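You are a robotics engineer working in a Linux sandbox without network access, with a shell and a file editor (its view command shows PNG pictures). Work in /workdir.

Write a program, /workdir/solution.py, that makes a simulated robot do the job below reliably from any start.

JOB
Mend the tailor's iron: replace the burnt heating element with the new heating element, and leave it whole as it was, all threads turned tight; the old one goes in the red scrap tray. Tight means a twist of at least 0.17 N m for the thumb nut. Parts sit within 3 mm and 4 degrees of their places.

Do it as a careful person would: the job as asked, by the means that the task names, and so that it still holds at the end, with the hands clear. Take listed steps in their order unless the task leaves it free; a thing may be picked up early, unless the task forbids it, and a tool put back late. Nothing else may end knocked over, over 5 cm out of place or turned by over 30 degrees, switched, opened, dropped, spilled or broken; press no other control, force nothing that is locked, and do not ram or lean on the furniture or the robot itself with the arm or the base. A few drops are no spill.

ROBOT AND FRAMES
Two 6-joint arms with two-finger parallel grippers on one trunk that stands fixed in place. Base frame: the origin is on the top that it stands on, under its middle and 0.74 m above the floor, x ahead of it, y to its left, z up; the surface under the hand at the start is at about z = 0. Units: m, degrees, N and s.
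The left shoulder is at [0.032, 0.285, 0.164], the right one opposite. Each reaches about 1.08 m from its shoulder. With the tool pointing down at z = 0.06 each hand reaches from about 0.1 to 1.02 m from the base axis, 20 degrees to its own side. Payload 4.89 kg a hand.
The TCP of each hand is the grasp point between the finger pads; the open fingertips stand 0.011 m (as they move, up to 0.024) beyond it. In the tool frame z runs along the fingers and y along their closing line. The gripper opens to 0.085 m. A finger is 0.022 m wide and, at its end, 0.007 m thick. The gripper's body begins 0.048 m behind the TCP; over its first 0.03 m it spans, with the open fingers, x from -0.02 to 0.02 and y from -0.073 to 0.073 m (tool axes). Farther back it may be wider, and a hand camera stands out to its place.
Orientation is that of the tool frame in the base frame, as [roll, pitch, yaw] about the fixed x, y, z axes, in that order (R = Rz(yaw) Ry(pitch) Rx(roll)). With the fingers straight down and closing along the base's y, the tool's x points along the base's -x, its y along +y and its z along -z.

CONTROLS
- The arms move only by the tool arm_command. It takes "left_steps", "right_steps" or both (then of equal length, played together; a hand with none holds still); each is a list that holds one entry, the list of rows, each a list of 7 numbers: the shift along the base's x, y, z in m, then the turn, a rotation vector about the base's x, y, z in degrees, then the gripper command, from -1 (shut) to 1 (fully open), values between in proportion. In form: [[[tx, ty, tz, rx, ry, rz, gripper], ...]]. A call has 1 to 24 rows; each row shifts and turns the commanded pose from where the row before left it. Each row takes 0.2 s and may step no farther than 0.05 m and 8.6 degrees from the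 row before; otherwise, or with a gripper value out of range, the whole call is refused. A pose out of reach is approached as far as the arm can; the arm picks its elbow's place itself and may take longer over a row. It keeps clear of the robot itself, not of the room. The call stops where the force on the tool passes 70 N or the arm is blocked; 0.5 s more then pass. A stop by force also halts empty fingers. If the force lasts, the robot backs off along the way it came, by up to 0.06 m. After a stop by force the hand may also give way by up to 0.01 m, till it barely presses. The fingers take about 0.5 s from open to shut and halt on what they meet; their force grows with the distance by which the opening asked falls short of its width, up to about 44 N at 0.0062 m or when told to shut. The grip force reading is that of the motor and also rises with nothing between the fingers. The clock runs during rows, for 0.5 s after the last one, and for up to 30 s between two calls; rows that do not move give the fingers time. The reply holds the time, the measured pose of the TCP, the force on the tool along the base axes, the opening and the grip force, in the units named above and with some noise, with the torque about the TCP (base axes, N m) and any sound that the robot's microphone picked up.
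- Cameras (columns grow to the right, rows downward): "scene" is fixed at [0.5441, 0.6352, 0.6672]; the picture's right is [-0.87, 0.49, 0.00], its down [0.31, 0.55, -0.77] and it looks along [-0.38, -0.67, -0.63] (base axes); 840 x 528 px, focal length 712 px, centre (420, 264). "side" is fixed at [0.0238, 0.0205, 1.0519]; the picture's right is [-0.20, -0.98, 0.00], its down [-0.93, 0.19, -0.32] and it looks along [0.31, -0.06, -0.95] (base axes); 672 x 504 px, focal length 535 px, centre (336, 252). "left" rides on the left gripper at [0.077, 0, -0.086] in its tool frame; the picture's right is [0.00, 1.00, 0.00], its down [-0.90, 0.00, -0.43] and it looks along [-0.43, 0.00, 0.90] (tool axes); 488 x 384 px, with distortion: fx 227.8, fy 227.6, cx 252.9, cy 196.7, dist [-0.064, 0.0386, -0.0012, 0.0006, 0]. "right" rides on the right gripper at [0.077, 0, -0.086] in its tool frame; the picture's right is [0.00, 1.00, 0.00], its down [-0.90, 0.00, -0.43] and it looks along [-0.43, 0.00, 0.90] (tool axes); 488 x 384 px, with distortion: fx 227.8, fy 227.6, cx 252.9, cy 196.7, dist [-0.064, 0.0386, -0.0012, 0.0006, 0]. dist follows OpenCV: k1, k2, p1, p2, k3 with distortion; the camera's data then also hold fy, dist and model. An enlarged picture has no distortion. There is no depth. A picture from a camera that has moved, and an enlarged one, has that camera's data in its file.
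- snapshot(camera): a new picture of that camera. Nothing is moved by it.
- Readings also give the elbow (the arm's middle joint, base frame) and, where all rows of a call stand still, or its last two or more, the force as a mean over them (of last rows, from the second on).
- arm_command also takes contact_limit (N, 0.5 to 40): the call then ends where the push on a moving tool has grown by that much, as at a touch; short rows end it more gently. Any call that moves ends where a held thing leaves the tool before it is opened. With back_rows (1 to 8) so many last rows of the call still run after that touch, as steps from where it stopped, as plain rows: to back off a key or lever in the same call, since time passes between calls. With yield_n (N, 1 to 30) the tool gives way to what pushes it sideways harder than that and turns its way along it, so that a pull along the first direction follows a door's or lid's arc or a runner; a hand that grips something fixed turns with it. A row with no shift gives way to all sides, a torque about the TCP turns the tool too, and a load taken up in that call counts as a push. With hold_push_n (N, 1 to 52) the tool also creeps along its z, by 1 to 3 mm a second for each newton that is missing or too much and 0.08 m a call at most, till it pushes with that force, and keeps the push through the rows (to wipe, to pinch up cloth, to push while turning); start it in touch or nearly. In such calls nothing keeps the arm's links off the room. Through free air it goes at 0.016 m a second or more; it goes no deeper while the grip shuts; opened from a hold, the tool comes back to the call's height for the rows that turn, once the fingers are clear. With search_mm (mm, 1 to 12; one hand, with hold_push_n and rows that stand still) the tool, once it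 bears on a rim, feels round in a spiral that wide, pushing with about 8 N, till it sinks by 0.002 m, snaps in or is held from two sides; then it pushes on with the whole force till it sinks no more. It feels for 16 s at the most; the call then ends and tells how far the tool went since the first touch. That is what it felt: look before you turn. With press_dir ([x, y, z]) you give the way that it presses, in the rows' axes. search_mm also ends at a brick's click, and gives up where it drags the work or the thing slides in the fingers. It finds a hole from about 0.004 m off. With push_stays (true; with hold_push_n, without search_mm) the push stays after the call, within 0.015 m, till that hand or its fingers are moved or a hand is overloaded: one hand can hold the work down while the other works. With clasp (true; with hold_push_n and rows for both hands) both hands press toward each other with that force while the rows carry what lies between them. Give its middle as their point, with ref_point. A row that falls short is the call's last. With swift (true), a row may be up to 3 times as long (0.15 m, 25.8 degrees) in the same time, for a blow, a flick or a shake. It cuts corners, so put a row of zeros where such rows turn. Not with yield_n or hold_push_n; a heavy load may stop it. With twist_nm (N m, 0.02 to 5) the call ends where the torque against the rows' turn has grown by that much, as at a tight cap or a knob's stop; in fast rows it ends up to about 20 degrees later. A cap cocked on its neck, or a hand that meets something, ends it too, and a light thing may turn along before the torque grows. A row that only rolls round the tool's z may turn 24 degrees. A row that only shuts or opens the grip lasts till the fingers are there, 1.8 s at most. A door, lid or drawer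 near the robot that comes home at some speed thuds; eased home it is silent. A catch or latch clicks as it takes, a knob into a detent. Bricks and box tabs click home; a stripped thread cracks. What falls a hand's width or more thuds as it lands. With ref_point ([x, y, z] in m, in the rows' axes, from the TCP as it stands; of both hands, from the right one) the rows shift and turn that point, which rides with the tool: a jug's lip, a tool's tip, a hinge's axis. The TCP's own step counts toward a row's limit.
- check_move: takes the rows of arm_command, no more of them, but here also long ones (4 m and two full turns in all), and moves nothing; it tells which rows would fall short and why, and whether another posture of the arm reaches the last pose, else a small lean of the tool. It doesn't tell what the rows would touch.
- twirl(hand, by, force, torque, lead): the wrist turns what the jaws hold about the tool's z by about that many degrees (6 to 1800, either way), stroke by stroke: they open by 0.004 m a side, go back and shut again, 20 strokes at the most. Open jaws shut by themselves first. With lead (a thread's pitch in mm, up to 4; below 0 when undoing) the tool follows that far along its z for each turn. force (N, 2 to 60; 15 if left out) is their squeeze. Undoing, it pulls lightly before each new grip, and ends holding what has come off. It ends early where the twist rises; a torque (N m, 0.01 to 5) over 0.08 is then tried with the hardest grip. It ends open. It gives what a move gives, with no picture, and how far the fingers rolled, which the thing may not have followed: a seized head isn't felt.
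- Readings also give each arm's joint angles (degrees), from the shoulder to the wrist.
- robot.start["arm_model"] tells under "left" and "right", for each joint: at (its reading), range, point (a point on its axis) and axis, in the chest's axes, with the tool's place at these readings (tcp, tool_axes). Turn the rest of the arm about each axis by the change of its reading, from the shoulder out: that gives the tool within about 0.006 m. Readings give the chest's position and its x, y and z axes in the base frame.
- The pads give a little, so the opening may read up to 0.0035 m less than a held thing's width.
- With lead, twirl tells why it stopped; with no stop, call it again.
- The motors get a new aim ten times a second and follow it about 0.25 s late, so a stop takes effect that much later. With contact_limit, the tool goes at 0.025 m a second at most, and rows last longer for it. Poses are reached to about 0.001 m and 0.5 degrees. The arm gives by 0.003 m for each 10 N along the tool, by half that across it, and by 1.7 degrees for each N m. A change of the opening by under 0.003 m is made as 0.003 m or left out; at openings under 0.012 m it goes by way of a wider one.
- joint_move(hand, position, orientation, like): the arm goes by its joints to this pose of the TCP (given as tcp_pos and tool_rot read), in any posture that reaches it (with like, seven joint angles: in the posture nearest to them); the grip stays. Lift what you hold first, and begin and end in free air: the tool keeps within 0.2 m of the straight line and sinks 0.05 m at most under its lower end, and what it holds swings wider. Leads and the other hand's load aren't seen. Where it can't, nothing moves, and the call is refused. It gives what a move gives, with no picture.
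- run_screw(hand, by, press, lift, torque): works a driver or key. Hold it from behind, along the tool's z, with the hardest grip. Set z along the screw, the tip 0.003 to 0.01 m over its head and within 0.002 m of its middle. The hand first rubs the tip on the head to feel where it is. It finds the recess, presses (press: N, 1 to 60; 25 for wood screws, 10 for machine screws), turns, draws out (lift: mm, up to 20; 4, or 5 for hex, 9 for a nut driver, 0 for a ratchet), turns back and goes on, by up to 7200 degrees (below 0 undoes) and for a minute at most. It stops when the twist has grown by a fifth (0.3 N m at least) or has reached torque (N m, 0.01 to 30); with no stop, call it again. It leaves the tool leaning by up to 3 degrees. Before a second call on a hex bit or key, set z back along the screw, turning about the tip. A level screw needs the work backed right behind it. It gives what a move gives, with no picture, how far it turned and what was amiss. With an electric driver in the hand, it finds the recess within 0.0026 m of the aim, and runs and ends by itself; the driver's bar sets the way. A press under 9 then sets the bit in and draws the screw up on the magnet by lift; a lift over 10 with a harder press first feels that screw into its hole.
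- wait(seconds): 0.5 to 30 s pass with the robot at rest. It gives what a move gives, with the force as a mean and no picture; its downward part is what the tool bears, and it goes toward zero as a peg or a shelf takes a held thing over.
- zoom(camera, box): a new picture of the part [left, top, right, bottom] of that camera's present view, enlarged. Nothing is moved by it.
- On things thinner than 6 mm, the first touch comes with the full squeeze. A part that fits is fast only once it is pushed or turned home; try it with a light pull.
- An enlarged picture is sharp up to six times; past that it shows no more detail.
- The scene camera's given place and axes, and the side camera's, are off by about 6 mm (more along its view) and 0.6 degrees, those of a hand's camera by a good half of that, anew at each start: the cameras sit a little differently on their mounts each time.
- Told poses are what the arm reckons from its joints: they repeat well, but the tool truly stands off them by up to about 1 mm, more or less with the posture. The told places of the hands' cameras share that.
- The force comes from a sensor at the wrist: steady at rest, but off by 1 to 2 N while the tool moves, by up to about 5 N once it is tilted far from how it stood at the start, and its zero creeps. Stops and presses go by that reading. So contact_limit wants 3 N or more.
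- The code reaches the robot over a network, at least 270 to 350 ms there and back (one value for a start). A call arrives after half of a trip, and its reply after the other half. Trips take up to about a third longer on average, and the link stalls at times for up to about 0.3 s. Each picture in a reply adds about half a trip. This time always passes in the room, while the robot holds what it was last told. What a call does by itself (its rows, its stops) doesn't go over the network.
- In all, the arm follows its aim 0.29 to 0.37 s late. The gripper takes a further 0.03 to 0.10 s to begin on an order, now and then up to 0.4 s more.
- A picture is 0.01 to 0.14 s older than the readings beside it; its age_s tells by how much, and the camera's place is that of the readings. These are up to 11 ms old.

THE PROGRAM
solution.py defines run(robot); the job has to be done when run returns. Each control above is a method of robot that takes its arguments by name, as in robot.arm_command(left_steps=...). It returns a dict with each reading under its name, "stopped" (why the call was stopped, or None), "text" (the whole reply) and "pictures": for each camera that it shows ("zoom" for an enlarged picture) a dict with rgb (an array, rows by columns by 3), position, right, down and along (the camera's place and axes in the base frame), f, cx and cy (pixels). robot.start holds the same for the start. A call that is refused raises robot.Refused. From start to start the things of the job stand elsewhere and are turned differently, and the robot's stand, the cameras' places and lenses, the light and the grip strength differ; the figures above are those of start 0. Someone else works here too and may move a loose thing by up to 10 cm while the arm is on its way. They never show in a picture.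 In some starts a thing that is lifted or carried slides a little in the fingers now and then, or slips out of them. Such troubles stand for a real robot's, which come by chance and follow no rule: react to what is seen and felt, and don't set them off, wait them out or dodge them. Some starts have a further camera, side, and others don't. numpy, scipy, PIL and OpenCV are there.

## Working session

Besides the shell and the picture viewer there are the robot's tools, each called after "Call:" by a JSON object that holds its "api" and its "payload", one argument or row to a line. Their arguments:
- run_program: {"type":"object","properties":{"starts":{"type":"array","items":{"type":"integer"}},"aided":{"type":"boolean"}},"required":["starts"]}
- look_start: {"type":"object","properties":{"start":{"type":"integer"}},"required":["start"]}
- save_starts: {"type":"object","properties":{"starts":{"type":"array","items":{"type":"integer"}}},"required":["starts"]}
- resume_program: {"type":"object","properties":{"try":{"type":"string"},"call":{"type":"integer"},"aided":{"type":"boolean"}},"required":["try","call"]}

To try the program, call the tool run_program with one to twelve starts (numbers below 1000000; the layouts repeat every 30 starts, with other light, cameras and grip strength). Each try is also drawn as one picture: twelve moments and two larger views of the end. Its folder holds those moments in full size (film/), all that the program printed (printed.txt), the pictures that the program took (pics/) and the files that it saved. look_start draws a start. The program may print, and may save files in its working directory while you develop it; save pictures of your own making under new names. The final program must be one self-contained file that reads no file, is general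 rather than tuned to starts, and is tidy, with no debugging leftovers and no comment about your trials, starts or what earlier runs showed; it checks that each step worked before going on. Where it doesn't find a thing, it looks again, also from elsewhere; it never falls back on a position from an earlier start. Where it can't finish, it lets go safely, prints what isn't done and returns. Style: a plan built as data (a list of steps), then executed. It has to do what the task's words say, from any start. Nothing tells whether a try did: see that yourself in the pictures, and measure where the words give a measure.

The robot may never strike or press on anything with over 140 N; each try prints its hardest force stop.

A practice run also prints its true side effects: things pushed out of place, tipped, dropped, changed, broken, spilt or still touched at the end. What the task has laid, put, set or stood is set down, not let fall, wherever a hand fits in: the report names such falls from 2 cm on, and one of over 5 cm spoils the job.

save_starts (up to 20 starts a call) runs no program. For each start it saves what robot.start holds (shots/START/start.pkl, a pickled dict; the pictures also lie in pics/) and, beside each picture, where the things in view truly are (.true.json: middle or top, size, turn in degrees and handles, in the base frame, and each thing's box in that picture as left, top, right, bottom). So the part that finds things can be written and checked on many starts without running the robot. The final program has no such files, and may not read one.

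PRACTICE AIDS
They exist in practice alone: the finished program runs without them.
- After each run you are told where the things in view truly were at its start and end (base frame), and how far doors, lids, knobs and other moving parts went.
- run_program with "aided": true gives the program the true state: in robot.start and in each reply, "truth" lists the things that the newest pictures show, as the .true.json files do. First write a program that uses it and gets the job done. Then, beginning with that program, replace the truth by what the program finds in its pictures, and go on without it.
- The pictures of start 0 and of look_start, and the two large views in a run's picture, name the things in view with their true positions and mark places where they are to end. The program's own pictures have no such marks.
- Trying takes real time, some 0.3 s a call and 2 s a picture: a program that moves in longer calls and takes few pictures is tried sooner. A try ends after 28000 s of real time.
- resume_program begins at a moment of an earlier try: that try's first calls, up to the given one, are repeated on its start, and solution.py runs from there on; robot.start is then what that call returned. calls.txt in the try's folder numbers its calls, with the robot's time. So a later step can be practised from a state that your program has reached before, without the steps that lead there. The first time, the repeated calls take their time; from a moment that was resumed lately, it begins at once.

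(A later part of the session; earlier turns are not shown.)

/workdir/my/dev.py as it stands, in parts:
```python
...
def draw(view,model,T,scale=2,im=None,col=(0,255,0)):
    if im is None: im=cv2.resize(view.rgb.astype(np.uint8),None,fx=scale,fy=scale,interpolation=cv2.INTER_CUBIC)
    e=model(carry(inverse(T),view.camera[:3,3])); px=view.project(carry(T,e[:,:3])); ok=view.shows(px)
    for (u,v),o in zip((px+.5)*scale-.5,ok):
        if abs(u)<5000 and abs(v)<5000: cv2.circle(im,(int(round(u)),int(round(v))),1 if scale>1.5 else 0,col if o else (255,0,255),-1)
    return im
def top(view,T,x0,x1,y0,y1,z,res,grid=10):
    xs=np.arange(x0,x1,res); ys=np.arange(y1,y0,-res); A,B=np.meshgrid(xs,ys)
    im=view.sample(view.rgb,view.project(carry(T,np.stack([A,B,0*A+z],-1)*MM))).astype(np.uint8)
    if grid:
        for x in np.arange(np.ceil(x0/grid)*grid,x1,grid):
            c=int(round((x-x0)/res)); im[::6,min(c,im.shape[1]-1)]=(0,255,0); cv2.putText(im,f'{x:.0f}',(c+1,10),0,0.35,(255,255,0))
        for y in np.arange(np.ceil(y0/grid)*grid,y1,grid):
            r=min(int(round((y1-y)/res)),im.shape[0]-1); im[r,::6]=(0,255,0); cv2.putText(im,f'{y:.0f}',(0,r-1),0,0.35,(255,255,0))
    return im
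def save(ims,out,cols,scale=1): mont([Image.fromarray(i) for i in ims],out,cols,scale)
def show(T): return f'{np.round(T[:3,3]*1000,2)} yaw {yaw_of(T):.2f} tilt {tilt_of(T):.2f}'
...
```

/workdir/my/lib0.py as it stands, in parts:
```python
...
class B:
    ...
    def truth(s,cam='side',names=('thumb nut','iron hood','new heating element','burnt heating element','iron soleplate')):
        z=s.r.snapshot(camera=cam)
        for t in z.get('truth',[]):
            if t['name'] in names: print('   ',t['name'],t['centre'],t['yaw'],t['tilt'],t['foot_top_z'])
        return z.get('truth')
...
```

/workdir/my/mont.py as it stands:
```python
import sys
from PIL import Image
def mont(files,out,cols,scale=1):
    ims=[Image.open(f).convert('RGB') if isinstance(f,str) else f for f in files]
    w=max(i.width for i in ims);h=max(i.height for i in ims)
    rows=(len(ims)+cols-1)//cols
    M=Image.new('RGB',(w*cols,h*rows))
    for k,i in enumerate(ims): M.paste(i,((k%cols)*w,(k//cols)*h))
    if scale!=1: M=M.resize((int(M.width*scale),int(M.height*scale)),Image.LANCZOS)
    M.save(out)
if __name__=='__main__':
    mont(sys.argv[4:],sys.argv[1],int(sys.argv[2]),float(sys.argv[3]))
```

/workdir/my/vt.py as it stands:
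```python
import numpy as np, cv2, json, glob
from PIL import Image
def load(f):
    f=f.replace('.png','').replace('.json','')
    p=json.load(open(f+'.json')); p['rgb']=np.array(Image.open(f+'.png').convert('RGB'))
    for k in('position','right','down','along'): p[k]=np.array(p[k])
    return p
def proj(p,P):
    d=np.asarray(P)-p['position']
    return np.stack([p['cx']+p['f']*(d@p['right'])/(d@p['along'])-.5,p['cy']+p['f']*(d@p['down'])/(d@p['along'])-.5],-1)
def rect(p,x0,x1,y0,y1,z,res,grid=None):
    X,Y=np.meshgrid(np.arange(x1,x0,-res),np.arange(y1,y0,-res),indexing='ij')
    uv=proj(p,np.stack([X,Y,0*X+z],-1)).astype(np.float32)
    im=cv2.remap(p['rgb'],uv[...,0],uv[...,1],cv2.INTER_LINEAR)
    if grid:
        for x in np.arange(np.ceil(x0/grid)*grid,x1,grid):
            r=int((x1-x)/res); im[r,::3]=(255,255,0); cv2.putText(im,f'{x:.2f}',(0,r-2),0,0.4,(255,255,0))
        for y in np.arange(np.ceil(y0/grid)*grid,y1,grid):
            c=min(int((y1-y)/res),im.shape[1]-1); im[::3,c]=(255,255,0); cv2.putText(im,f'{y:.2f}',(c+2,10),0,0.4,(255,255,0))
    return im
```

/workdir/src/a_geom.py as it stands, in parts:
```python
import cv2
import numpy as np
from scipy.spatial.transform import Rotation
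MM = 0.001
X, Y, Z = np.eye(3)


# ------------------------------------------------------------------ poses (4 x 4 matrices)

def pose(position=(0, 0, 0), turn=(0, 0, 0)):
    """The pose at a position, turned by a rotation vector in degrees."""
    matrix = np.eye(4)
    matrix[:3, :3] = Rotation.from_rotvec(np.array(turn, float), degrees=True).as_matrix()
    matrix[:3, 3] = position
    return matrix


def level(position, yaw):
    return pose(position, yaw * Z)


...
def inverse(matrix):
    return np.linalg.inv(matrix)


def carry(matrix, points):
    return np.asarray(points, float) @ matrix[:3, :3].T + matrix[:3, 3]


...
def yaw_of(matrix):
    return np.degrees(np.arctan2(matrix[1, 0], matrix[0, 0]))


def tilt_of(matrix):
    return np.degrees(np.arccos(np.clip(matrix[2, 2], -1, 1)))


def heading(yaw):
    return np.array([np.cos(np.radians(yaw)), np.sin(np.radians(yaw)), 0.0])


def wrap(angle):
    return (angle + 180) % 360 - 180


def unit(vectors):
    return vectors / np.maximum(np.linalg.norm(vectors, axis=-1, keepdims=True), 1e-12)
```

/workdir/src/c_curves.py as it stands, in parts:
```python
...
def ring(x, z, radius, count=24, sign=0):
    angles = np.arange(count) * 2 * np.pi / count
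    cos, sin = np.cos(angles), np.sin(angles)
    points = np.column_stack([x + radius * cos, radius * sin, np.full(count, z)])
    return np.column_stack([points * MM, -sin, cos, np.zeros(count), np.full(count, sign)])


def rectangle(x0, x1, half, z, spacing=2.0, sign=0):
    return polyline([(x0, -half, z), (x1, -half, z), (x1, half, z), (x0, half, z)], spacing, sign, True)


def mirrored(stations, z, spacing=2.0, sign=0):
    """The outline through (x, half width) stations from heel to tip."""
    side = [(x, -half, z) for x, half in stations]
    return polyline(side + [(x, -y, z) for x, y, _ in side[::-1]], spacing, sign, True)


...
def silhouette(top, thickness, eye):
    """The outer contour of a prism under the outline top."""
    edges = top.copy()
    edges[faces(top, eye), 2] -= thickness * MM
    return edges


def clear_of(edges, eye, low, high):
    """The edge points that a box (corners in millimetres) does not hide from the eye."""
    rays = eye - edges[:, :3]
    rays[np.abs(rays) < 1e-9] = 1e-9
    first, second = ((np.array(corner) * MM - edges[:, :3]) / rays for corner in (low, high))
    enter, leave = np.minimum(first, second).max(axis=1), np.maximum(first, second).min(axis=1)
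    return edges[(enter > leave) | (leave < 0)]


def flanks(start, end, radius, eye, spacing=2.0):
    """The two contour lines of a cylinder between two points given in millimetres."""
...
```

View /tmp/a.png

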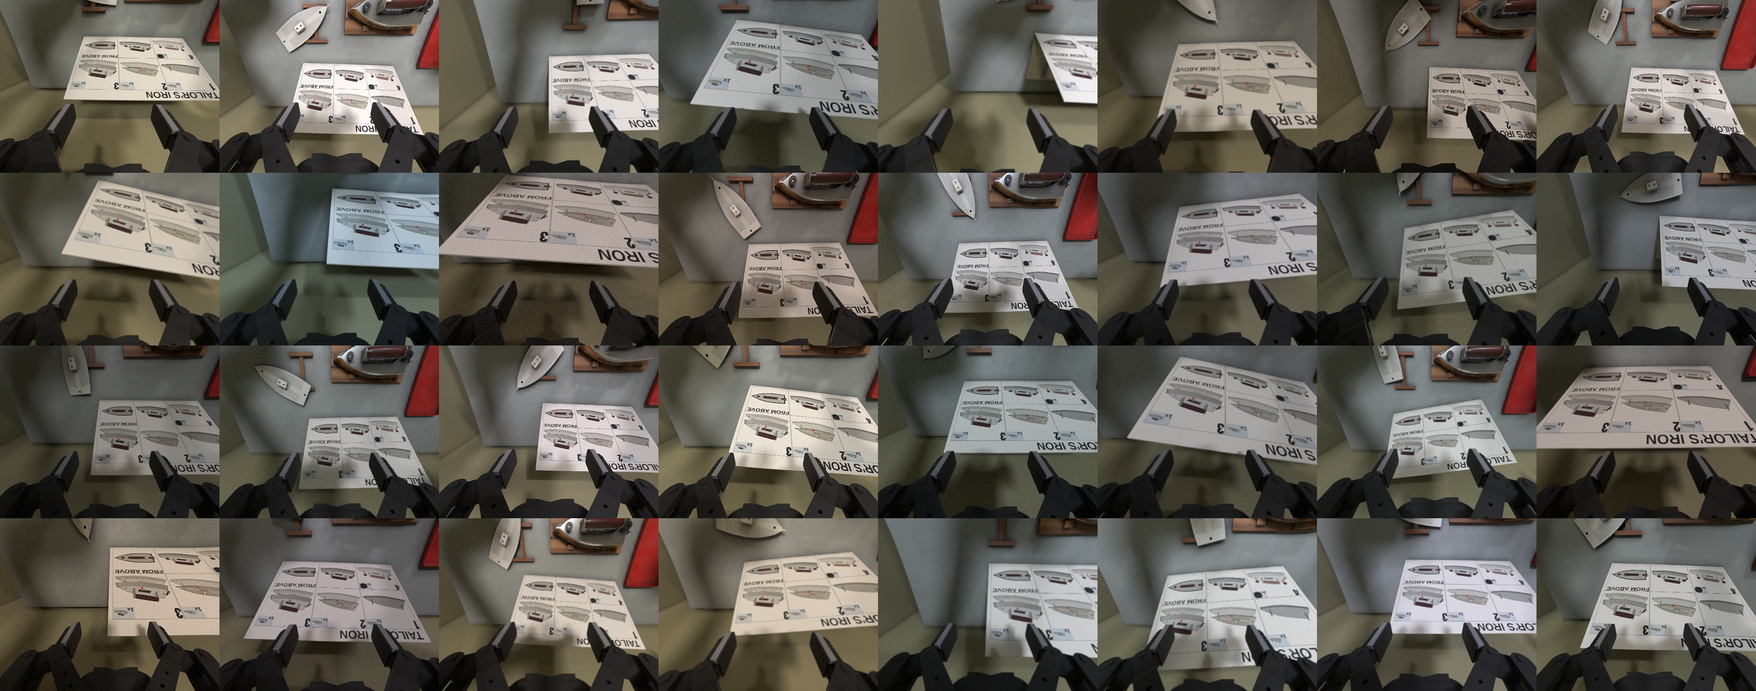

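```bash
cd /workdir; cat > src/b_fit.py <<'E'


# ------------------------------------------------------------------ pictures and edge fitting

class View:
    """An undistorted picture of a hand's camera, with its colour gradients."""

    def __init__(self, picture, lens_fix=np.eye(4), opening=OPEN):
        self.told = camera_pose(picture)
        self.camera = self.told @ lens_fix
        self.focal = picture["f"]
        self.centre = np.array([picture["cx"], picture["cy"]]) - 0.5
        self.opening = opening
        self.rgb = np.asarray(picture["rgb"], np.float32)
        self.size = np.array(self.rgb.shape[1::-1])
        self.smooth = cv2.GaussianBlur(np.sqrt(self.rgb + 10), (0, 0), 0.7)
        self.slopes = slopes_of(self.smooth)
        self.grain = max(np.median(np.linalg.norm(self.slopes[0], axis=2)), 0.02)

    def pixels(self, points):
        """Where points given in the camera's frame show."""
        return self.centre + self.focal * points[..., :2] / np.maximum(points[..., 2:], 1e-4)

    def project(self, points):
        return self.pixels(carry(inverse(self.camera), points))

    def shows(self, pixels):
        """Which pixels lie in the picture and are not taken up by the hand's own fingers."""
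        inside = np.all((pixels > 2) & (pixels < self.size - 3), axis=-1)
        across, down = np.moveaxis((pixels - self.centre) / self.focal, -1, 0)
        across, half = np.abs(across), self.opening / 2
        tips = 0.06 + 41 * half ** 2
        outer = 7.6 * half + 0.15 + 0.6 * (down - tips) + 2.0 * np.maximum(down - 0.33, 0)
        fingers = (down > tips) & (across < outer) & (across > 7.0 * half - 0.02)
        return inside & ~fingers & (down < 0.62)

    def nearest_edges(self, pixels, normals, signs, reach):
        """Per pixel: the offset along its normal to the best edge within reach, and its merit."""
        offsets = np.arange(-np.ceil(2 * reach) - 1, np.ceil(2 * reach) + 2) / 2
        grid = pixels[:, None] + offsets[None, :, None] * normals[:, None]
        slopes = [sample(slope, grid) for slope in self.slopes]
        strength, merit, rising = edginess(slopes, normals.T[..., None, None], self.grain)
        merit = (merit * (rising * signs[:, None] >= 0))[:, 1:-1]
        before, here, after = strength[:, :-2], strength[:, 1:-1], strength[:, 2:]
        merit *= (here >= before) & (here > after)
        best = np.argmax(merit * np.exp(-(offsets[1:-1] / reach) ** 2), axis=1)
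        rows = np.arange(len(best))
        before, here, after, merit = (values[rows, best] for values in (before, here, after, merit))
        fine = 0.25 * (after - before) / np.maximum(2 * here - before - after, 1e-6)
        return offsets[best + 1] + np.clip(fine, -0.25, 0.25), merit


def camera_pose(picture):
    matrix = pose(picture["position"])
    axes = np.stack([picture["right"], picture["down"], picture["along"]], axis=1)
    matrix[:3, :3] = Rotation.from_matrix(axes).as_matrix()
    return matrix


def sample(image, pixels):
    grid = np.clip(pixels, -1e4, 1e4).astype(np.float32)
    return cv2.remap(image, grid[..., 0], grid[..., 1], cv2.INTER_LINEAR,
                     borderMode=cv2.BORDER_REPLICATE)


def slopes_of(image):
    return [cv2.Sobel(image, cv2.CV_32F, *axis) / 8 for axis in ((1, 0), (0, 1))]


def edginess(slopes, normal, grain):
    """The colour slope along a normal, how clearly it is an edge (0 to 1), and if it brightens."""
    across = slopes[0] * normal[0] + slopes[1] * normal[1]
    along = slopes[1] * normal[0] - slopes[0] * normal[1]
    strength = np.linalg.norm(across, axis=2)
    clear = np.maximum(strength - 1.2 * np.linalg.norm(along, axis=2) - grain, 0)
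    return strength, clear / (clear + 6 * grain), np.sign(across.sum(axis=2))


def match(view, model, placing, reach):
    """Pairs the model's visible edge points with edges of the picture."""
    edges = model(inverse(placing)[:3, 3])
    points = carry(placing, edges[:, :3])
    pixels = view.pixels(points)
    ahead = unit(view.pixels(points + 1e-4 * edges[:, 3:6] @ placing[:3, :3].T) - pixels)
    seen = view.shows(pixels) & (points[:, 2] > 0.02)
    if seen.sum() < 8:
        return edges[:0, :3], pixels[:0], pixels[:0], np.zeros(0)
    normals = np.stack([ahead[seen, 1], -ahead[seen, 0]], axis=1)
    reach = np.clip(reach * view.focal / np.median(points[seen, 2]), 1.5, 40)
    offsets, merit = view.nearest_edges(pixels[seen], normals, edges[seen, 6], reach)
    return edges[seen, :3], pixels[seen] + offsets[:, None] * normals, normals, merit


def fit(terms, spread, reach):
    """Finds the parameters that lay edge models on the pictures' edges.

    A term is (view, model, placing): model(eye) lists edge points, and placing(parameters) is the
    model's pose in the camera's frame. spread tells how far each parameter may lie from zero.
    Returns the parameters and the share of the edge points that found their edge.
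    """
    spread = np.array(spread, float)
    scaled = np.zeros(len(spread))
    identity = np.eye(len(spread))

    def misses(values, pairs):
        return np.concatenate([
            np.sum((view.pixels(carry(placing(values * spread), points)) - found) * normals, axis=1)
            for (view, _, placing), (points, found, normals, _) in zip(terms, pairs)])

    for near in np.geomspace(reach, 0.5 * MM, 9):
        pairs = [match(view, model, placing(scaled * spread), near) for view, model, placing in terms]
        merit = np.concatenate([pair[3] for pair in pairs])
        if np.count_nonzero(merit) < 12:
            return scaled * spread, 0.0
        miss = misses(scaled, pairs)
        slopes = np.stack([misses(scaled + row / 1e3, pairs) - miss for row in identity], axis=1) * 1e3
        step = np.zeros(len(spread))
        for _ in range(6):
            rest = miss + slopes @ step
            scale = max(0.4, 2.5 * np.median(np.abs(rest[merit > 0])))
            weighted = slopes.T * (merit / (1 + (rest / scale) ** 2) ** 2 / (2 * scale) ** 2)
            step = -np.linalg.solve(weighted @ slopes + identity, weighted @ miss + scaled)
        scaled += step
    sharp = np.concatenate([np.full(len(pair[3]), max(0.7, view.focal / 450))
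                            for (view, _, _), pair in zip(terms, pairs)])
    return scaled * spread, float(np.mean((np.abs(rest) < sharp) * np.minimum(3 * merit, 1)))


def fit_pose(views, model, guess, spread, reach):
    """Refines a pose; spread gives the shifts along its own axes (m), then the turns (degrees)."""
    terms = [(view, model, lambda p, seen=inverse(view.camera) @ guess: seen @ pose(p[:3], p[3:]))
             for view in views]
    values, score = fit(terms, spread, reach)
    return guess @ pose(values[:3], values[3:]), score
E
python3 - <<'E'
s=open('/workdir/src/a_geom.py').read()
s=s.replace("X, Y, Z = np.eye(3)\n","X, Y, Z = np.eye(3)\nOPEN = 0.085\n")
open('/workdir/src/a_geom.py','w').write(s)
s=open('/workdir/my/dev.py').read()
s=s.replace("view.sample(view.rgb","sample(view.rgb")
open('/workdir/my/dev.py','w').write(s)
E
cat > src/d_parts.py <<'E'


# The parts' frames: x toward the iron's tip, z up from the underside, the origin midway between
# the two holes. Sizes are in millimetres, outlines as (x, half width).
STUD_X = 94.05
PLATE = [(-104.1, 45.0), (-80, 47.1), (-55, 48.5), (-27, 49.05), (-15, 48.85), (0, 47.95),
         (15, 46.3), (30, 43.65), (45, 40.25), (60, 35.8), (75, 30.3), (90, 23.8), (103.3, 17.2),
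         (115, 7.6), (124, 1.6), (134.6, 1.6)]
SOLE = [(-111.4, 53.5), (-85, 55.8), (-55, 57.05), (-25, 57.6), (0, 56.6), (15, 55), (30, 52.6),
        (45, 49.2), (60, 45), (75, 39.8), (90, 33.3), (105, 26), (120, 17.6), (148.2, 0.3)]


def holes(z, radius, sign=0):
    return np.vstack([ring(x, z, radius, 20, sign) for x in (-STUD_X, STUD_X)])


def nut_edges(eye):
    outline = silhouette(ring(0, 17.7, 11.6, 42, -1), 17.4, eye)
    return np.vstack([outline, ring(0, 18, 3.3, 14, -1)])


def element_edges(eye, sign):
    plate = np.vstack([silhouette(mirrored(PLATE, 4, 2.5, sign), 0, eye), holes(4, 3.75, -sign)])
    block = rectangle(-17.7, 17.7, 10.7, 22)
    discs = [ring(x, 24, 3.5, 14, -1) for x in (-9, 9)]
    return np.vstack([clear_of(plate, eye, (-18, -11, 5), (18, 11, 24)), block, *discs])


def hood_edges(eye):
    deck = mirrored(PLATE, 36, 2.5)
    bevel = widened(deck[deck[:, 0] < 0.1], 3, -2)
    shell = np.vstack([deck, bevel, holes(36, 3.9)])
    pins = [flanks((-127, y, 18), (-119, y, 18), 2, eye, 1) for y in (-9.5, 9.5)]
    below = clear_of(np.vstack(pins), eye, (-117, -47, 0), (100, 47, 36))
    return np.vstack([clear_of(np.vstack([shell, below]), eye, (-60, -14, 37), (60, 14, 99)),
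                      flanks((-42, 0, 85), (42, 0, 85), 13.7, eye)])


def closed_iron_edges(eye):
    """The hood with both nuts on it."""
    edges = hood_edges(eye)
    for x in (-STUD_X, STUD_X):
        edges = clear_of(edges, eye, (x - 12, -12, 35), (x + 12, 12, 54))
    nuts = [moved(nut_edges, (x, 0, 36), eye) for x in (-STUD_X, STUD_X)]
    return np.vstack([edges, clear_of(np.vstack(nuts), eye, (-60, -14, 37), (60, 14, 99))])
E
python3 - <<'E'
s=open('/workdir/src/c_curves.py').read()
s=s.replace("def clear_of(",'''def widened(outline, outward, upward):
    edges = outline.copy()
    edges[:, :3] += (outward * np.cross(edges[:, 3:6], Z) + upward * Z) * MM
    return edges


def moved(model, shift, eye):
    edges = model(eye - np.array(shift) * MM)
    edges[:, :3] += np.array(shift) * MM
    return edges


def clear_of(''')
open('/workdir/src/c_curves.py','w').write(s)
E
cd my; cat > cal1.py <<'E'
from dev import *
import time
def calib(V,T0,model=closed_iron_edges,reach=.006):
    terms=[(v,model,lambda p,v=v: inverse(v.told@pose(p[:3],p[3:6]))@T0@pose(p[6:9],p[9:12])) for v in V]
    p,s=fit(terms,[.003]*3+[.4]*3+[.004,.004,.0005,.1,.1,1.5],reach)
    return pose(p[:3],p[3:6]),T0@pose(p[6:9],p[9:12]),p,s
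if __name__=='__main__':
  ims=[]
  for st in (0,2,6,7,16,21,23):
    fs=sorted(glob.glob(f'../data/v{st}/*_zoom.png')); tr=json.load(open(f'../data/v{st}/truth.json'))
    n=[t['centre'] for t in tr if t['name']=='thumb nut']; h=[t for t in tr if t['name']=='iron hood'][0]['centre']
    T0=level([h[0],h[1]+.008,.026],-90)
    for hand,idx in(('L',[2,3,4,5]),('R',[9,10,11,12])):
        V=[View(load(fs[i])) for i in idx]; t=time.time()
        fix,T,p,s=calib(V,T0); print(st,hand,f'{s:.2f}',np.round(p[:3]*1e3,2),np.round(p[3:6],2),np.round(p[6:9]*1e3,2),np.round(p[9:],2),f'{time.time()-t:.1f}s')
        np.save(f'../data/v{st}/fix{hand}.npy',fix)
        if hand=='L':
            for i,x in((6,-STUD_X),(7,STUD_X)):
                v=View(load(fs[i]),fix); G=T@pose([x*MM,0,.036]); N,s=fit_pose([v],nut_edges,G,[.002,.002,0,0,0,0],.002)
                print('    nut closeup - model',np.round((N-G)[:3,3]*1e3,2),f'{s:.2f}')
        if st in(6,16) : 
            for v in V: v.camera=v.told@fix; ims.append(draw(v,closed_iron_edges,T,1))
  save(ims,'/tmp/a.png',4,0.9)
E
python3 cal1.py
```

```text
0 L 0.77 [ 0.73 -1.55 -0.05] [-0.27  0.04  0.33] [-0.66  0.5  -0.13] [-0.01  0.02 -0.25] 0.2s
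    nut closeup - model [0.11 1.19 0.  ] 0.55
    nut closeup - model [0.85 1.19 0.  ] 0.66
0 R 0.79 [-0.25  4.16  7.84] [ 0.29  0.15 -0.02] [-0.36  0.71  0.19] [ 0.12  0.01 -0.43] 0.2s
2 L 0.73 [ 3.38 -0.74  1.44] [0.04 0.06 0.01] [-0.08  0.74 -0.04] [ 0.05  0.04 -0.05] 0.2s
    nut closeup - model [ 0.09 -0.09  0.  ] 0.75
    nut closeup - model [0.26 0.09 0.  ] 0.66
2 R 0.74 [-0.96  0.78 -0.18] [0.48 0.16 0.2 ] [0.36 0.35 0.04] [ 0.09 -0.01  0.19] 0.2s
6 L 0.76 [ 3.15  2.57 -2.75] [ 0.01 -0.13 -0.29] [-0.52  0.37 -0.28] [ 0.11  0.06 -0.16] 0.2s
    nut closeup - model [ 0.16 -0.57 -0.  ] 0.68
    nut closeup - model [ 0.77 -0.73  0.  ] 0.72
6 R 0.78 [1.22 0.75 4.64] [-0.09  0.11  0.07] [-0.31 -0.29  0.03] [ 0.11  0.03 -0.28] 0.2s
7 L 0.54 [ 1.95 -2.36  5.24] [-0.   -0.11 -0.17] [ 1.49 -0.36  0.06] [ 0.09  0.02 -0.25] 0.2s
    nut closeup - model [-0.59  0.36 -0.  ] 0.39
    nut closeup - model [ 0.22 -0.48  0.  ] 0.36
7 R 0.54 [-0.8  -1.43 -0.64] [-0.63  0.34  0.1 ] [0.35 0.21 0.1 ] [ 0.07  0.02 -0.14] 0.2s
16 L 0.76 [-0.7   2.16 -3.51] [ 0.03  0.08 -0.08] [-1.09 -0.24  0.23] [0.12 0.07 0.08] 0.2s
    nut closeup - model [ 0.07 -0.19 -0.  ] 0.68
    nut closeup - model [-0.34 -0.11 -0.  ] 0.73
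16 R 0.76 [ 0.11  2.29 -0.03] [ 0.5  -0.14  0.25] [-0.86 -0.01 -0.  ] [ 0.06 -0.02 -0.06] 0.2s
21 L 0.68 [ 1.3   1.62 -6.27] [-0.17  0.05  0.33] [-0.53  0.04 -0.24] [0.06 0.01 0.01] 0.2s
    nut closeup - model [ 0.  -0.9 -0. ] 0.77
    nut closeup - model [-0.28 -0.71 -0.  ] 0.86
21 R 0.70 [1.73 3.07 2.41] [0.09 0.22 0.33] [-0.14  0.65 -0.03] [ 0.08 -0.01 -0.34] 0.2s
23 L 0.73 [ 2.75 -0.24  0.7 ] [-0.01  0.21  0.17] [-0.87  0.15 -0.02] [ 0.08  0.04 -0.02] 0.2s
    nut closeup - model [-0.13 -0.05 -0.  ] 0.71
    nut closeup - model [0.06 0.42 0.  ] 0.74
23 R 0.74 [-1.06  1.64  2.69] [ 0.19 -0.07 -0.19] [0.31 0.61 0.04] [0.07 0.01 0.27] 0.2s
```

View /tmp/a.png

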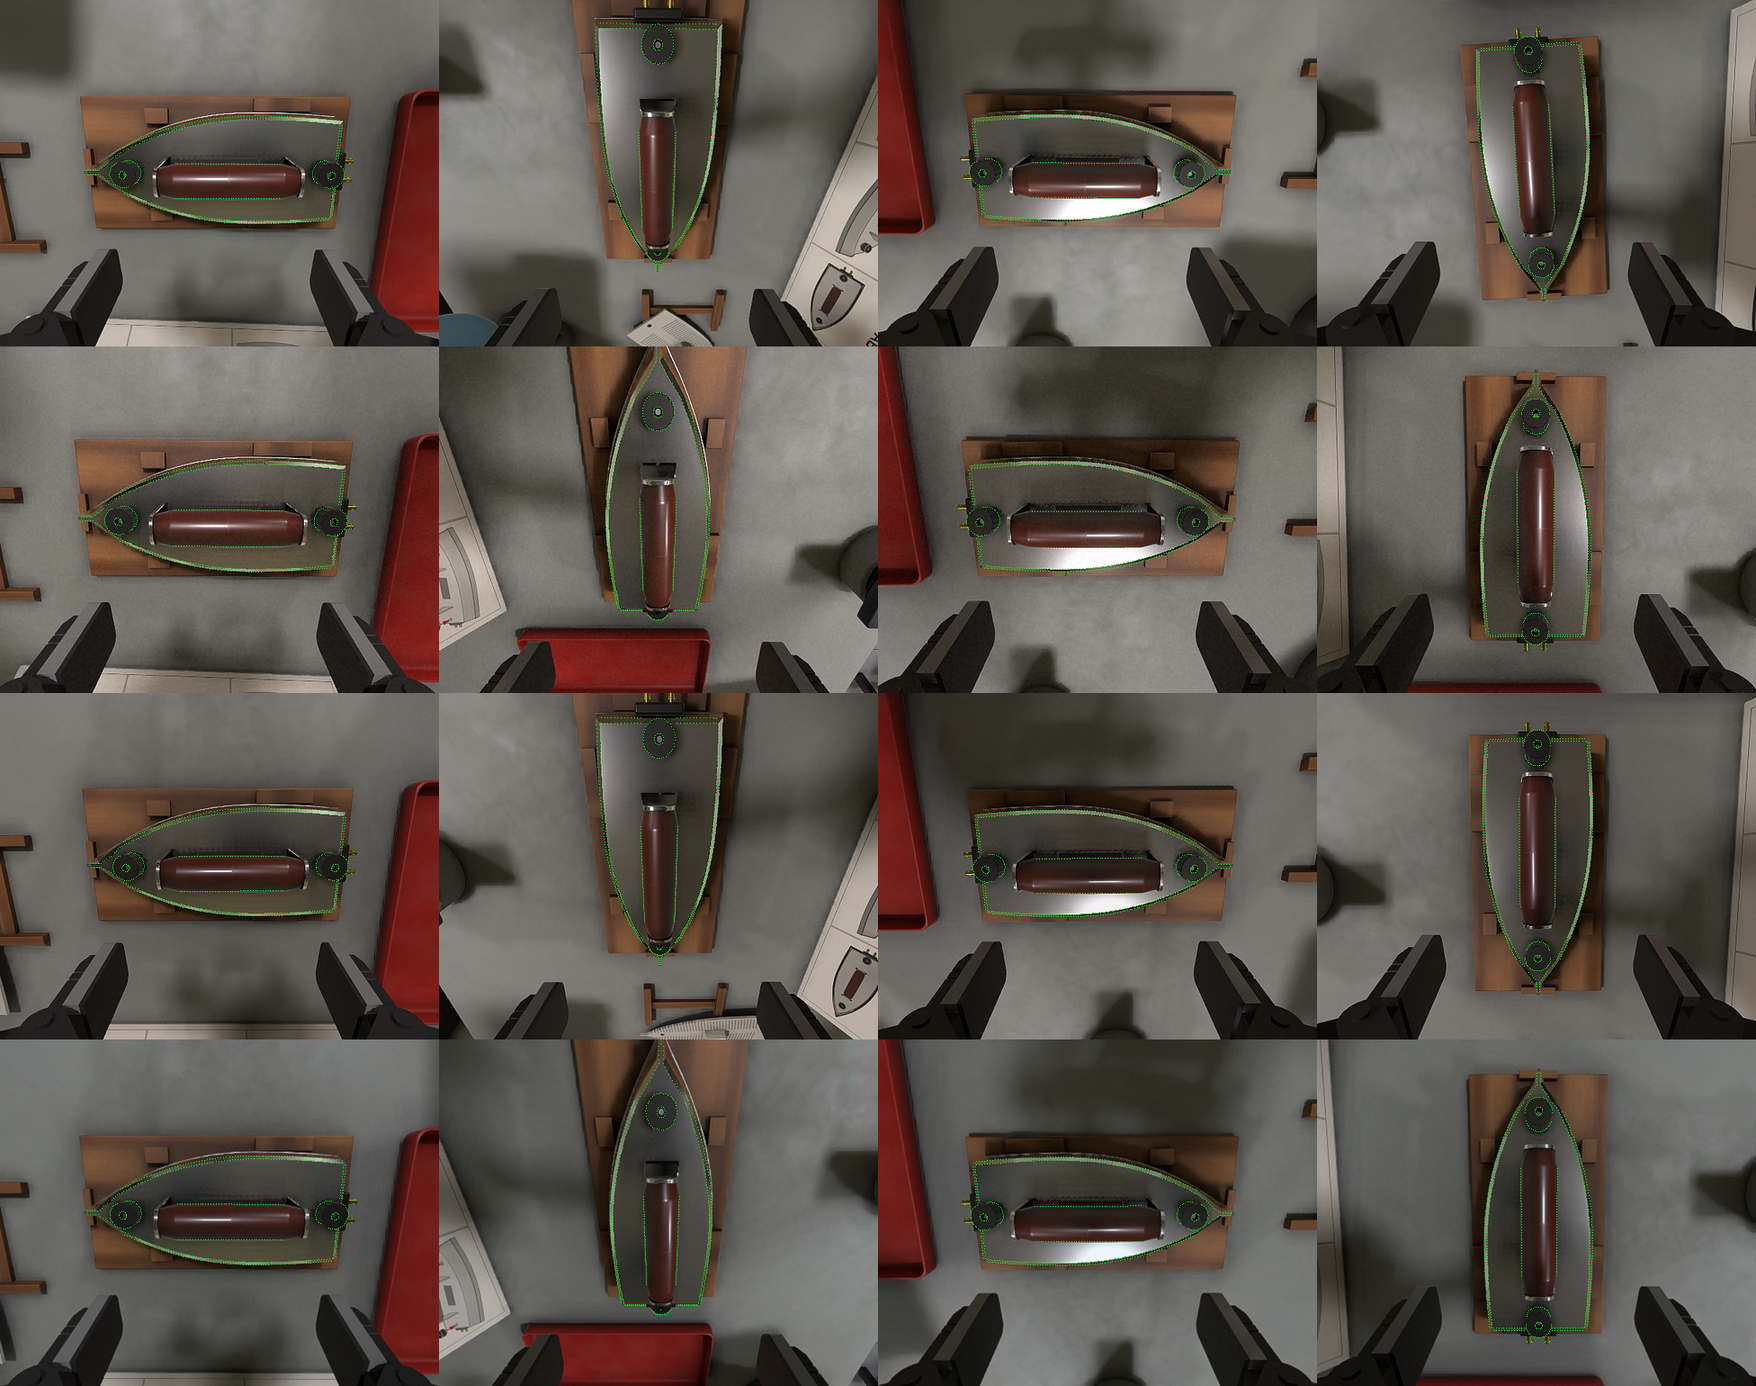

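```bash
cd /workdir
cat >> src/d_parts.py <<'E'


def sole_edges(eye):
    """The soleplate with its studs; z counts from its top."""
    studs = [flanks((x, 0, 38), (x, 0, 46), 3, eye, 1) for x in (-STUD_X, STUD_X)]
    return np.vstack([mirrored(SOLE, 0, 5), holes(48, 2), *studs])


def tray_edges(eye):
    sides = rectangle(-145, 145, 75, 28, 4)
    return sides[(np.abs(sides[:, 0]) < 0.135) | (np.abs(sides[:, 1]) < 0.065)]


def is_red(colour):
    return colour[..., 0] > 1.3 * colour[..., 1:].max(axis=-1)


def is_pale(colour):
    return colour.min(axis=-1) > 0.85


def is_dark(colour):
    return colour.max(axis=-1) < 0.75


def is_brown(colour):
    return (colour[..., 2] < 0.95) & (colour[..., 0] > 1.1 * colour[..., 2])


@dataclass(frozen=True)
class Part:
    name: str
    edges: Callable          # its edge model
    tint: Callable           # true for the colour, against the table's, that it has at the spots
    spots: tuple             # millimetres
    radius: float
    turns: int = 360         # the turn after which it looks the same


def spots(xs, ys, z):
    return tuple((x, y, z) for x in xs for y in ys)


HANDLE_SPOTS = spots((-40, -20, 0, 20, 40), (-6, 6), 95)
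PLATE_SPOTS = spots((-90, -80), (-30, -15, 15, 30), 4) + spots((-60, -45, 45, 60), (0,), 4)
CLOSED_IRON = Part("iron", closed_iron_edges, is_red, HANDLE_SPOTS, 0.15)
HOOD = Part("hood", hood_edges, is_red, HANDLE_SPOTS, 0.15)
NEW = Part("new element", partial(element_edges, sign=1), is_pale, PLATE_SPOTS, 0.14)
BURNT = Part("burnt element", partial(element_edges, sign=0), is_brown, PLATE_SPOTS, 0.14)
NUT = Part("thumb nut", nut_edges, is_dark, spots((-6, 6), (-6, 6), 18), 0.02, 1)
TRAY = Part("tray", tray_edges, is_red, spots((-100, -50, 0, 50, 100), (-62, 62), 10), 0.17, 180)
E
cat > src/e_find.py <<'E'


# ------------------------------------------------------------------ finding parts

def tinted(view, part, pixels):
    """At which pixels the picture has the part's colour."""
    return part.tint(sample(view.rgb, pixels) / view.table_colour) & view.shows(pixels)


def candidates(view, part, centre, radius, count=5):
    """Level poses at the centre's height, within a radius of it, that best suit the picture."""
    cell = 1.25 * MM if part.radius < 0.05 else 2.5 * MM
    free, rim = int(radius / cell) + 1, int(part.radius / cell) + 2
    steps = np.arange(-free - rim, free + rim + 1) * cell
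    grid = centre + np.stack([*np.meshgrid(steps, steps), np.zeros((len(steps),) * 2)], axis=-1)
    blur = 0.4 * cell * view.focal / (view.camera[2, 3] - centre[2])
    smooth = cv2.GaussianBlur(view.smooth, (0, 0), blur)

    @cache
    def answers(height):
        """Per heading of the outward normal and per sign: how well each cell suits an edge."""
        pixels = view.project(grid + height * Z)
        slopes, shows = slopes_of(sample(smooth, pixels)), view.shows(pixels)
        maps = {}
        for sector in range(8):
            _, merit, rising = edginess(slopes, heading(22.5 * sector), 0.05)
            outer, inner = (cv2.dilate((merit * (rising == way) * shows).astype(np.float32),
                                       np.ones((3, 3))) for way in (1, -1))
            maps[sector, -1] = maps[sector + 8, 1] = outer
            maps[sector, 1] = maps[sector + 8, -1] = inner
            maps[sector, 0] = maps[sector + 8, 0] = np.maximum(outer, inner)
        clutter = np.mean([maps[sector, 0] for sector in range(8)], axis=0)
        return {key: found - 0.7 * clutter for key, found in maps.items()}

    def window(image, point):
        column, row = rim + np.rint(point[:2] / cell).astype(int)
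        return image[row:row + 2 * free + 1, column:column + 2 * free + 1]

    edges = part.edges(100 * Z)
    edges = edges[::len(edges) // 100 + 1]
    places = np.array(part.spots) * MM
    colour = tinted(view, part, view.project(grid + places[0, 2] * Z)).astype(np.float32)
    best, best_yaw = np.zeros((2, 2 * free + 1, 2 * free + 1), np.float32)
    for yaw in range(0, part.turns, 3):
        turn = level((0, 0, 0), yaw)
        sectors = np.rint((np.degrees(np.arctan2(edges[:, 4], edges[:, 3])) + yaw - 90) / 22.5) % 16
        score = sum(window(answers(round(point[2], 2))[sector, sign], point)
                    for point, sector, sign in zip(carry(turn, edges[:, :3]), sectors, edges[:, 6]))
        score *= np.minimum(np.mean([window(colour, p) for p in carry(turn, places)], axis=0), 0.6)
        best_yaw[score > best] = yaw
        best = np.maximum(best, score)
    poses = []
    while len(poses) < count and best.max() > 0:
        row, column = np.unravel_index(best.argmax(), best.shape)
        poses.append(level(grid[rim + row, rim + column], best_yaw[row, column]))
        cv2.circle(best, (int(column), int(row)), 4, 0, -1)
    return poses


def support(view, part, place):
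    """The shares of the part's edge points that show, and of its spots that have their colour."""
    edges = part.edges(carry(inverse(place), view.camera[:3, 3]))
    pixels = view.project(carry(place, np.array(part.spots) * MM))
    return (view.shows(view.project(carry(place, edges[:, :3]))).mean(),
            tinted(view, part, pixels[None]).sum() / max(view.shows(pixels).sum(), 1))
E
python3 - <<'E'
s=open('/workdir/src/a_geom.py').read()
s=s.replace("import cv2\n","from dataclasses import dataclass\nfrom functools import cache, partial\nfrom typing import Callable\n\nimport cv2\n")
open('/workdir/src/a_geom.py','w').write(s)
s=open('/workdir/src/b_fit.py').read()
s=s.replace("axis=2)), 0.02)\n","axis=2)), 0.02)\n        self.table_colour = np.median(self.rgb[:self.size[1] * 2 // 3], axis=(0, 1)) + 1\n")
open('/workdir/src/b_fit.py','w').write(s)
E
cd my; cat > det1.py <<'E'
from dev import *
import time
ims=[]
for st in (0,2,6,7,16,21,23,28):
    fs=sorted(glob.glob(f'../data/v{st}/*_zoom.png')); tr={t['name']:t for t in json.load(open(f'../data/v{st}/truth.json'))}
    for i,part,z,nm,sp in((0,NEW,.008,'new heating element',[.005,.005,.006,6,3,3]),(1,CLOSED_IRON,.026,'iron hood',[.005,.005,.004,.5,.5,3]),(1,TRAY,0,'scrap tray',[.005,.005,.004,.5,.5,3])):
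        v=View(load(fs[i])); t=time.time()
        c=candidates(v,part,np.array([*v.camera[:2,3],z])+[.03,0,0],.35); t1=time.time()-t
        res=[fit_pose([v],part.edges,g,sp,.008) for g in c]
        tt=tr.get(nm,{'centre':[0,0,0],'yaw':0,'tilt':0})
        print(st,part.name,f'{t1:.1f}s',tt['centre'],tt['yaw'],tt['tilt'],'|',' '.join(f'[{np.linalg.norm(T[:2,3]-tt["centre"][:2])*1e3:.0f} {wrap(yaw_of(T)-tt["yaw"]):.0f} t{tilt_of(T):.0f} s{s:.2f} v%.1f c%.1f]'%support(v,part,T) for T,s in res))
        T,s=max(res,key=lambda r:r[1])
        if part is TRAY: draw(v,part.edges,T,1,ims[-1])
        else: ims.append(draw(v,part.edges,T,1))
save(ims,'/tmp/a.png',4,0.9)
E
python3 det1.py
```

```text
0 new element 1.7s [0.265, -0.315, 0.024] -99.0 4 | [16 -0 t3 s0.99 v1.0 c1.0] [16 -0 t3 s0.99 v1.0 c1.0] [21 1 t1 s0.41 v1.0 c1.0] [97 179 t3 s0.39 v1.0 c0.7] [82 179 t2 s0.37 v1.0 c0.8]
0 iron 3.0s [0.24, -0.026, 0.076] -90.0 0 | [7 0 t1 s0.77 v1.0 c1.0] [20 1 t0 s0.51 v1.0 c0.8] [37 3 t0 s0.38 v1.0 c0.5] [4 -0 t0 s0.54 v1.0 c1.0] [12 1 t0 s0.54 v1.0 c1.0]
0 tray 0.6s [0.305, 0.245, 0.014] -90.0 0 | [2 90 t0 s0.94 v1.0 c1.0] [12 90 t0 s0.73 v1.0 c1.0] [17 90 t0 s0.72 v1.0 c1.0] [280 180 t0 s0.54 v1.0 c0.6] [18 90 t0 s0.74 v1.0 c1.0]
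2 new element 1.1s [0.204, -0.3, 0.022] -178.0 4 | [20 0 t4 s0.93 v0.9 c1.0] [25 0 t2 s0.63 v0.9 c1.0] [19 0 t4 s0.89 v0.9 c1.0] [102 -180 t2 s0.43 v1.0 c1.0] [47 5 t1 s0.26 v1.0 c0.8]
2 iron 3.7s [0.29, -0.076, 0.076] -90.0 0 | [4 -0 t0 s0.66 v1.0 c1.0] [8 -0 t0 s0.56 v1.0 c1.0] [23 -3 t0 s0.33 v1.0 c0.8] [13 7 t0 s0.31 v1.0 c0.5] [43 0 t0 s0.32 v1.0 c0.6]
2 tray 0.6s [0.355, 0.195, 0.014] -90.0 0 | [5 90 t1 s1.00 v1.0 c1.0] [280 -179 t0 s0.21 v1.0 c0.6] [9 90 t0 s0.82 v1.0 c1.0] [15 90 t0 s0.83 v1.0 c1.0] [16 90 t0 s0.83 v1.0 c1.0]
6 new element 1.2s [0.348, -0.447, 0.02] -49.0 5 | [19 -0 t5 s0.99 v1.0 c1.0] [24 0 t4 s0.69 v1.0 c1.0] [7 2 t4 s0.37 v1.0 c1.0] [283 134 t2 s0.33 v0.9 c0.9] [285 133 t2 s0.35 v0.9 c0.9]
6 iron 2.4s [0.29, -0.076, 0.076] -90.0 0 | [8 -0 t1 s0.74 v1.0 c1.0] [17 -1 t0 s0.50 v1.0 c1.0] [8 -0 t0 s0.74 v1.0 c1.0] [29 -2 t0 s0.40 v1.0 c0.8] [46 0 t0 s0.40 v1.0 c0.7]
6 tray 0.6s [0.355, 0.195, 0.014] -90.0 0 | [2 89 t0 s1.00 v1.0 c1.0] [6 89 t0 s0.12 v1.0 c1.0] [17 90 t0 s0.50 v1.0 c1.0] [266 180 t0 s0.66 v1.0 c0.6] [13 89 t0 s0.83 v1.0 c1.0]
7 new element 1.2s [0.276, -0.298, 0.025] 144.0 6 | [15 0 t6 s0.97 v1.0 c1.0] [15 0 t6 s0.97 v1.0 c1.0] [15 0 t6 s0.97 v1.0 c1.0] [326 -51 t2 s0.32 v0.7 c0.9] [67 -179 t4 s0.32 v1.0 c1.0]
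7 iron 2.4s [0.29, 0.024, 0.076] -90.0 0 | [7 -0 t0 s0.56 v1.0 c0.9] [7 -0 t0 s0.58 v1.0 c0.9] [31 4 t0 s0.36 v1.0 c0.7] [16 -1 t0 s0.38 v1.0 c0.8] [5 0 t0 s0.33 v1.0 c0.8]
7 tray 0.6s [0.355, 0.295, 0.014] -90.0 0 | [6 90 t0 s0.83 v1.0 c1.0] [13 90 t0 s0.81 v1.0 c1.0] [19 90 t0 s0.88 v0.9 c1.0] [285 180 t0 s0.72 v1.0 c0.6] [13 -93 t0 s0.36 v1.0 c0.9]
16 new element 1.2s [0.373, -0.307, 0.022] -175.0 12 | [17 0 t11 s0.98 v1.0 c1.0] [17 0 t11 s0.97 v1.0 c1.0] [17 0 t11 s0.97 v1.0 c1.0] [4 3 t3 s0.39 v1.0 c1.0] [35 4 t4 s0.37 v1.0 c1.0]
16 iron 2.4s [0.29, 0.024, 0.076] -90.0 0 | [10 0 t1 s0.70 v1.0 c1.0] [13 0 t0 s0.58 v1.0 c0.9] [34 0 t0 s0.44 v1.0 c0.9] [9 0 t1 s0.70 v1.0 c1.0] [35 0 t0 s0.41 v1.0 c0.8]
16 tray 0.6s [0.355, 0.295, 0.014] -90.0 0 | [3 90 t0 s0.82 v1.0 c1.0] [8 90 t0 s0.92 v1.0 c1.0] [283 -180 t0 s0.62 v1.0 c0.6] [20 90 t0 s0.80 v1.0 c1.0] [12 90 t0 s0.87 v0.9 c1.0]
21 new element 1.2s [0.174, -0.266, 0.023] 174.0 5 | [13 -0 t5 s0.91 v0.8 c1.0] [20 0 t2 s0.60 v0.8 c1.0] [3 -2 t2 s0.38 v0.7 c1.0] [411 64 t2 s0.25 v1.0 c1.0] [95 -180 t3 s0.35 v1.0 c0.8]
21 iron 2.5s [0.24, 0.024, 0.076] -90.0 0 | [6 1 t0 s0.58 v1.0 c0.8] [10 0 t0 s0.48 v1.0 c1.0] [30 2 t0 s0.41 v1.0 c0.6] [31 2 t0 s0.30 v1.0 c0.8] [4 3 t0 s0.41 v1.0 c0.9]
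21 tray 0.6s [0.305, 0.295, 0.014] -90.0 0 | [5 90 t0 s0.82 v1.0 c1.0] [8 90 t0 s0.83 v1.0 c1.0] [10 90 t0 s0.67 v1.0 c1.0] [18 90 t0 s0.82 v1.0 c1.0] [15 90 t0 s0.79 v1.0 c1.0]
23 new element 1.2s [0.237, -0.212, 0.026] -5.0 0 | [16 -0 t1 s0.96 v0.8 c1.0] [16 -0 t1 s0.96 v0.8 c1.0] [16 -0 t1 s0.97 v0.8 c1.0] [226 103 t1 s0.21 v1.0 c1.0] [5 4 t3 s0.33 v1.0 c1.0]
23 iron 2.3s [0.24, 0.024, 0.076] -90.0 0 | [4 0 t0 s0.64 v1.0 c1.0] [7 0 t0 s0.59 v1.0 c1.0] [29 1 t0 s0.35 v1.0 c0.8] [30 -0 t0 s0.31 v1.0 c0.8] [3 0 t0 s0.61 v1.0 c1.0]
23 tray 0.6s [0.305, 0.295, 0.014] -90.0 0 | [8 90 t0 s0.83 v1.0 c1.0] [17 90 t0 s0.80 v1.0 c1.0] [18 90 t0 s0.80 v1.0 c1.0] [18 90 t0 s0.81 v1.0 c1.0] [286 -180 t0 s0.70 v1.0 c0.5]
28 new element 1.2s [0.245, -0.414, 0.022] -88.0 12 | [18 0 t10 s0.95 v1.0 c1.0] [23 0 t11 s0.71 v1.0 c1.0] [103 179 t1 s0.27 v1.0 c0.8] [18 0 t6 s0.76 v1.0 c1.0] [76 -178 t4 s0.28 v1.0 c1.0]
28 iron 2.4s [0.29, -0.126, 0.076] -90.0 0 | [12 1 t1 s0.73 v1.0 c1.0] [22 -0 t0 s0.55 v1.0 c0.9] [33 -1 t0 s0.39 v1.0 c0.8] [52 5 t0 s0.38 v1.0 c0.4] [11 1 t1 s0.76 v1.0 c1.0]
28 tray 0.6s [0.355, 0.145, 0.014] -90.0 0 | [6 90 t0 s0.91 v1.0 c1.0] [14 90 t0 s0.53 v1.0 c1.0] [270 -179 t0 s0.59 v1.0 c0.6] [16 90 t0 s0.39 v1.0 c1.0] [24 90 t0 s0.48 v1.0 c1.0]
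```

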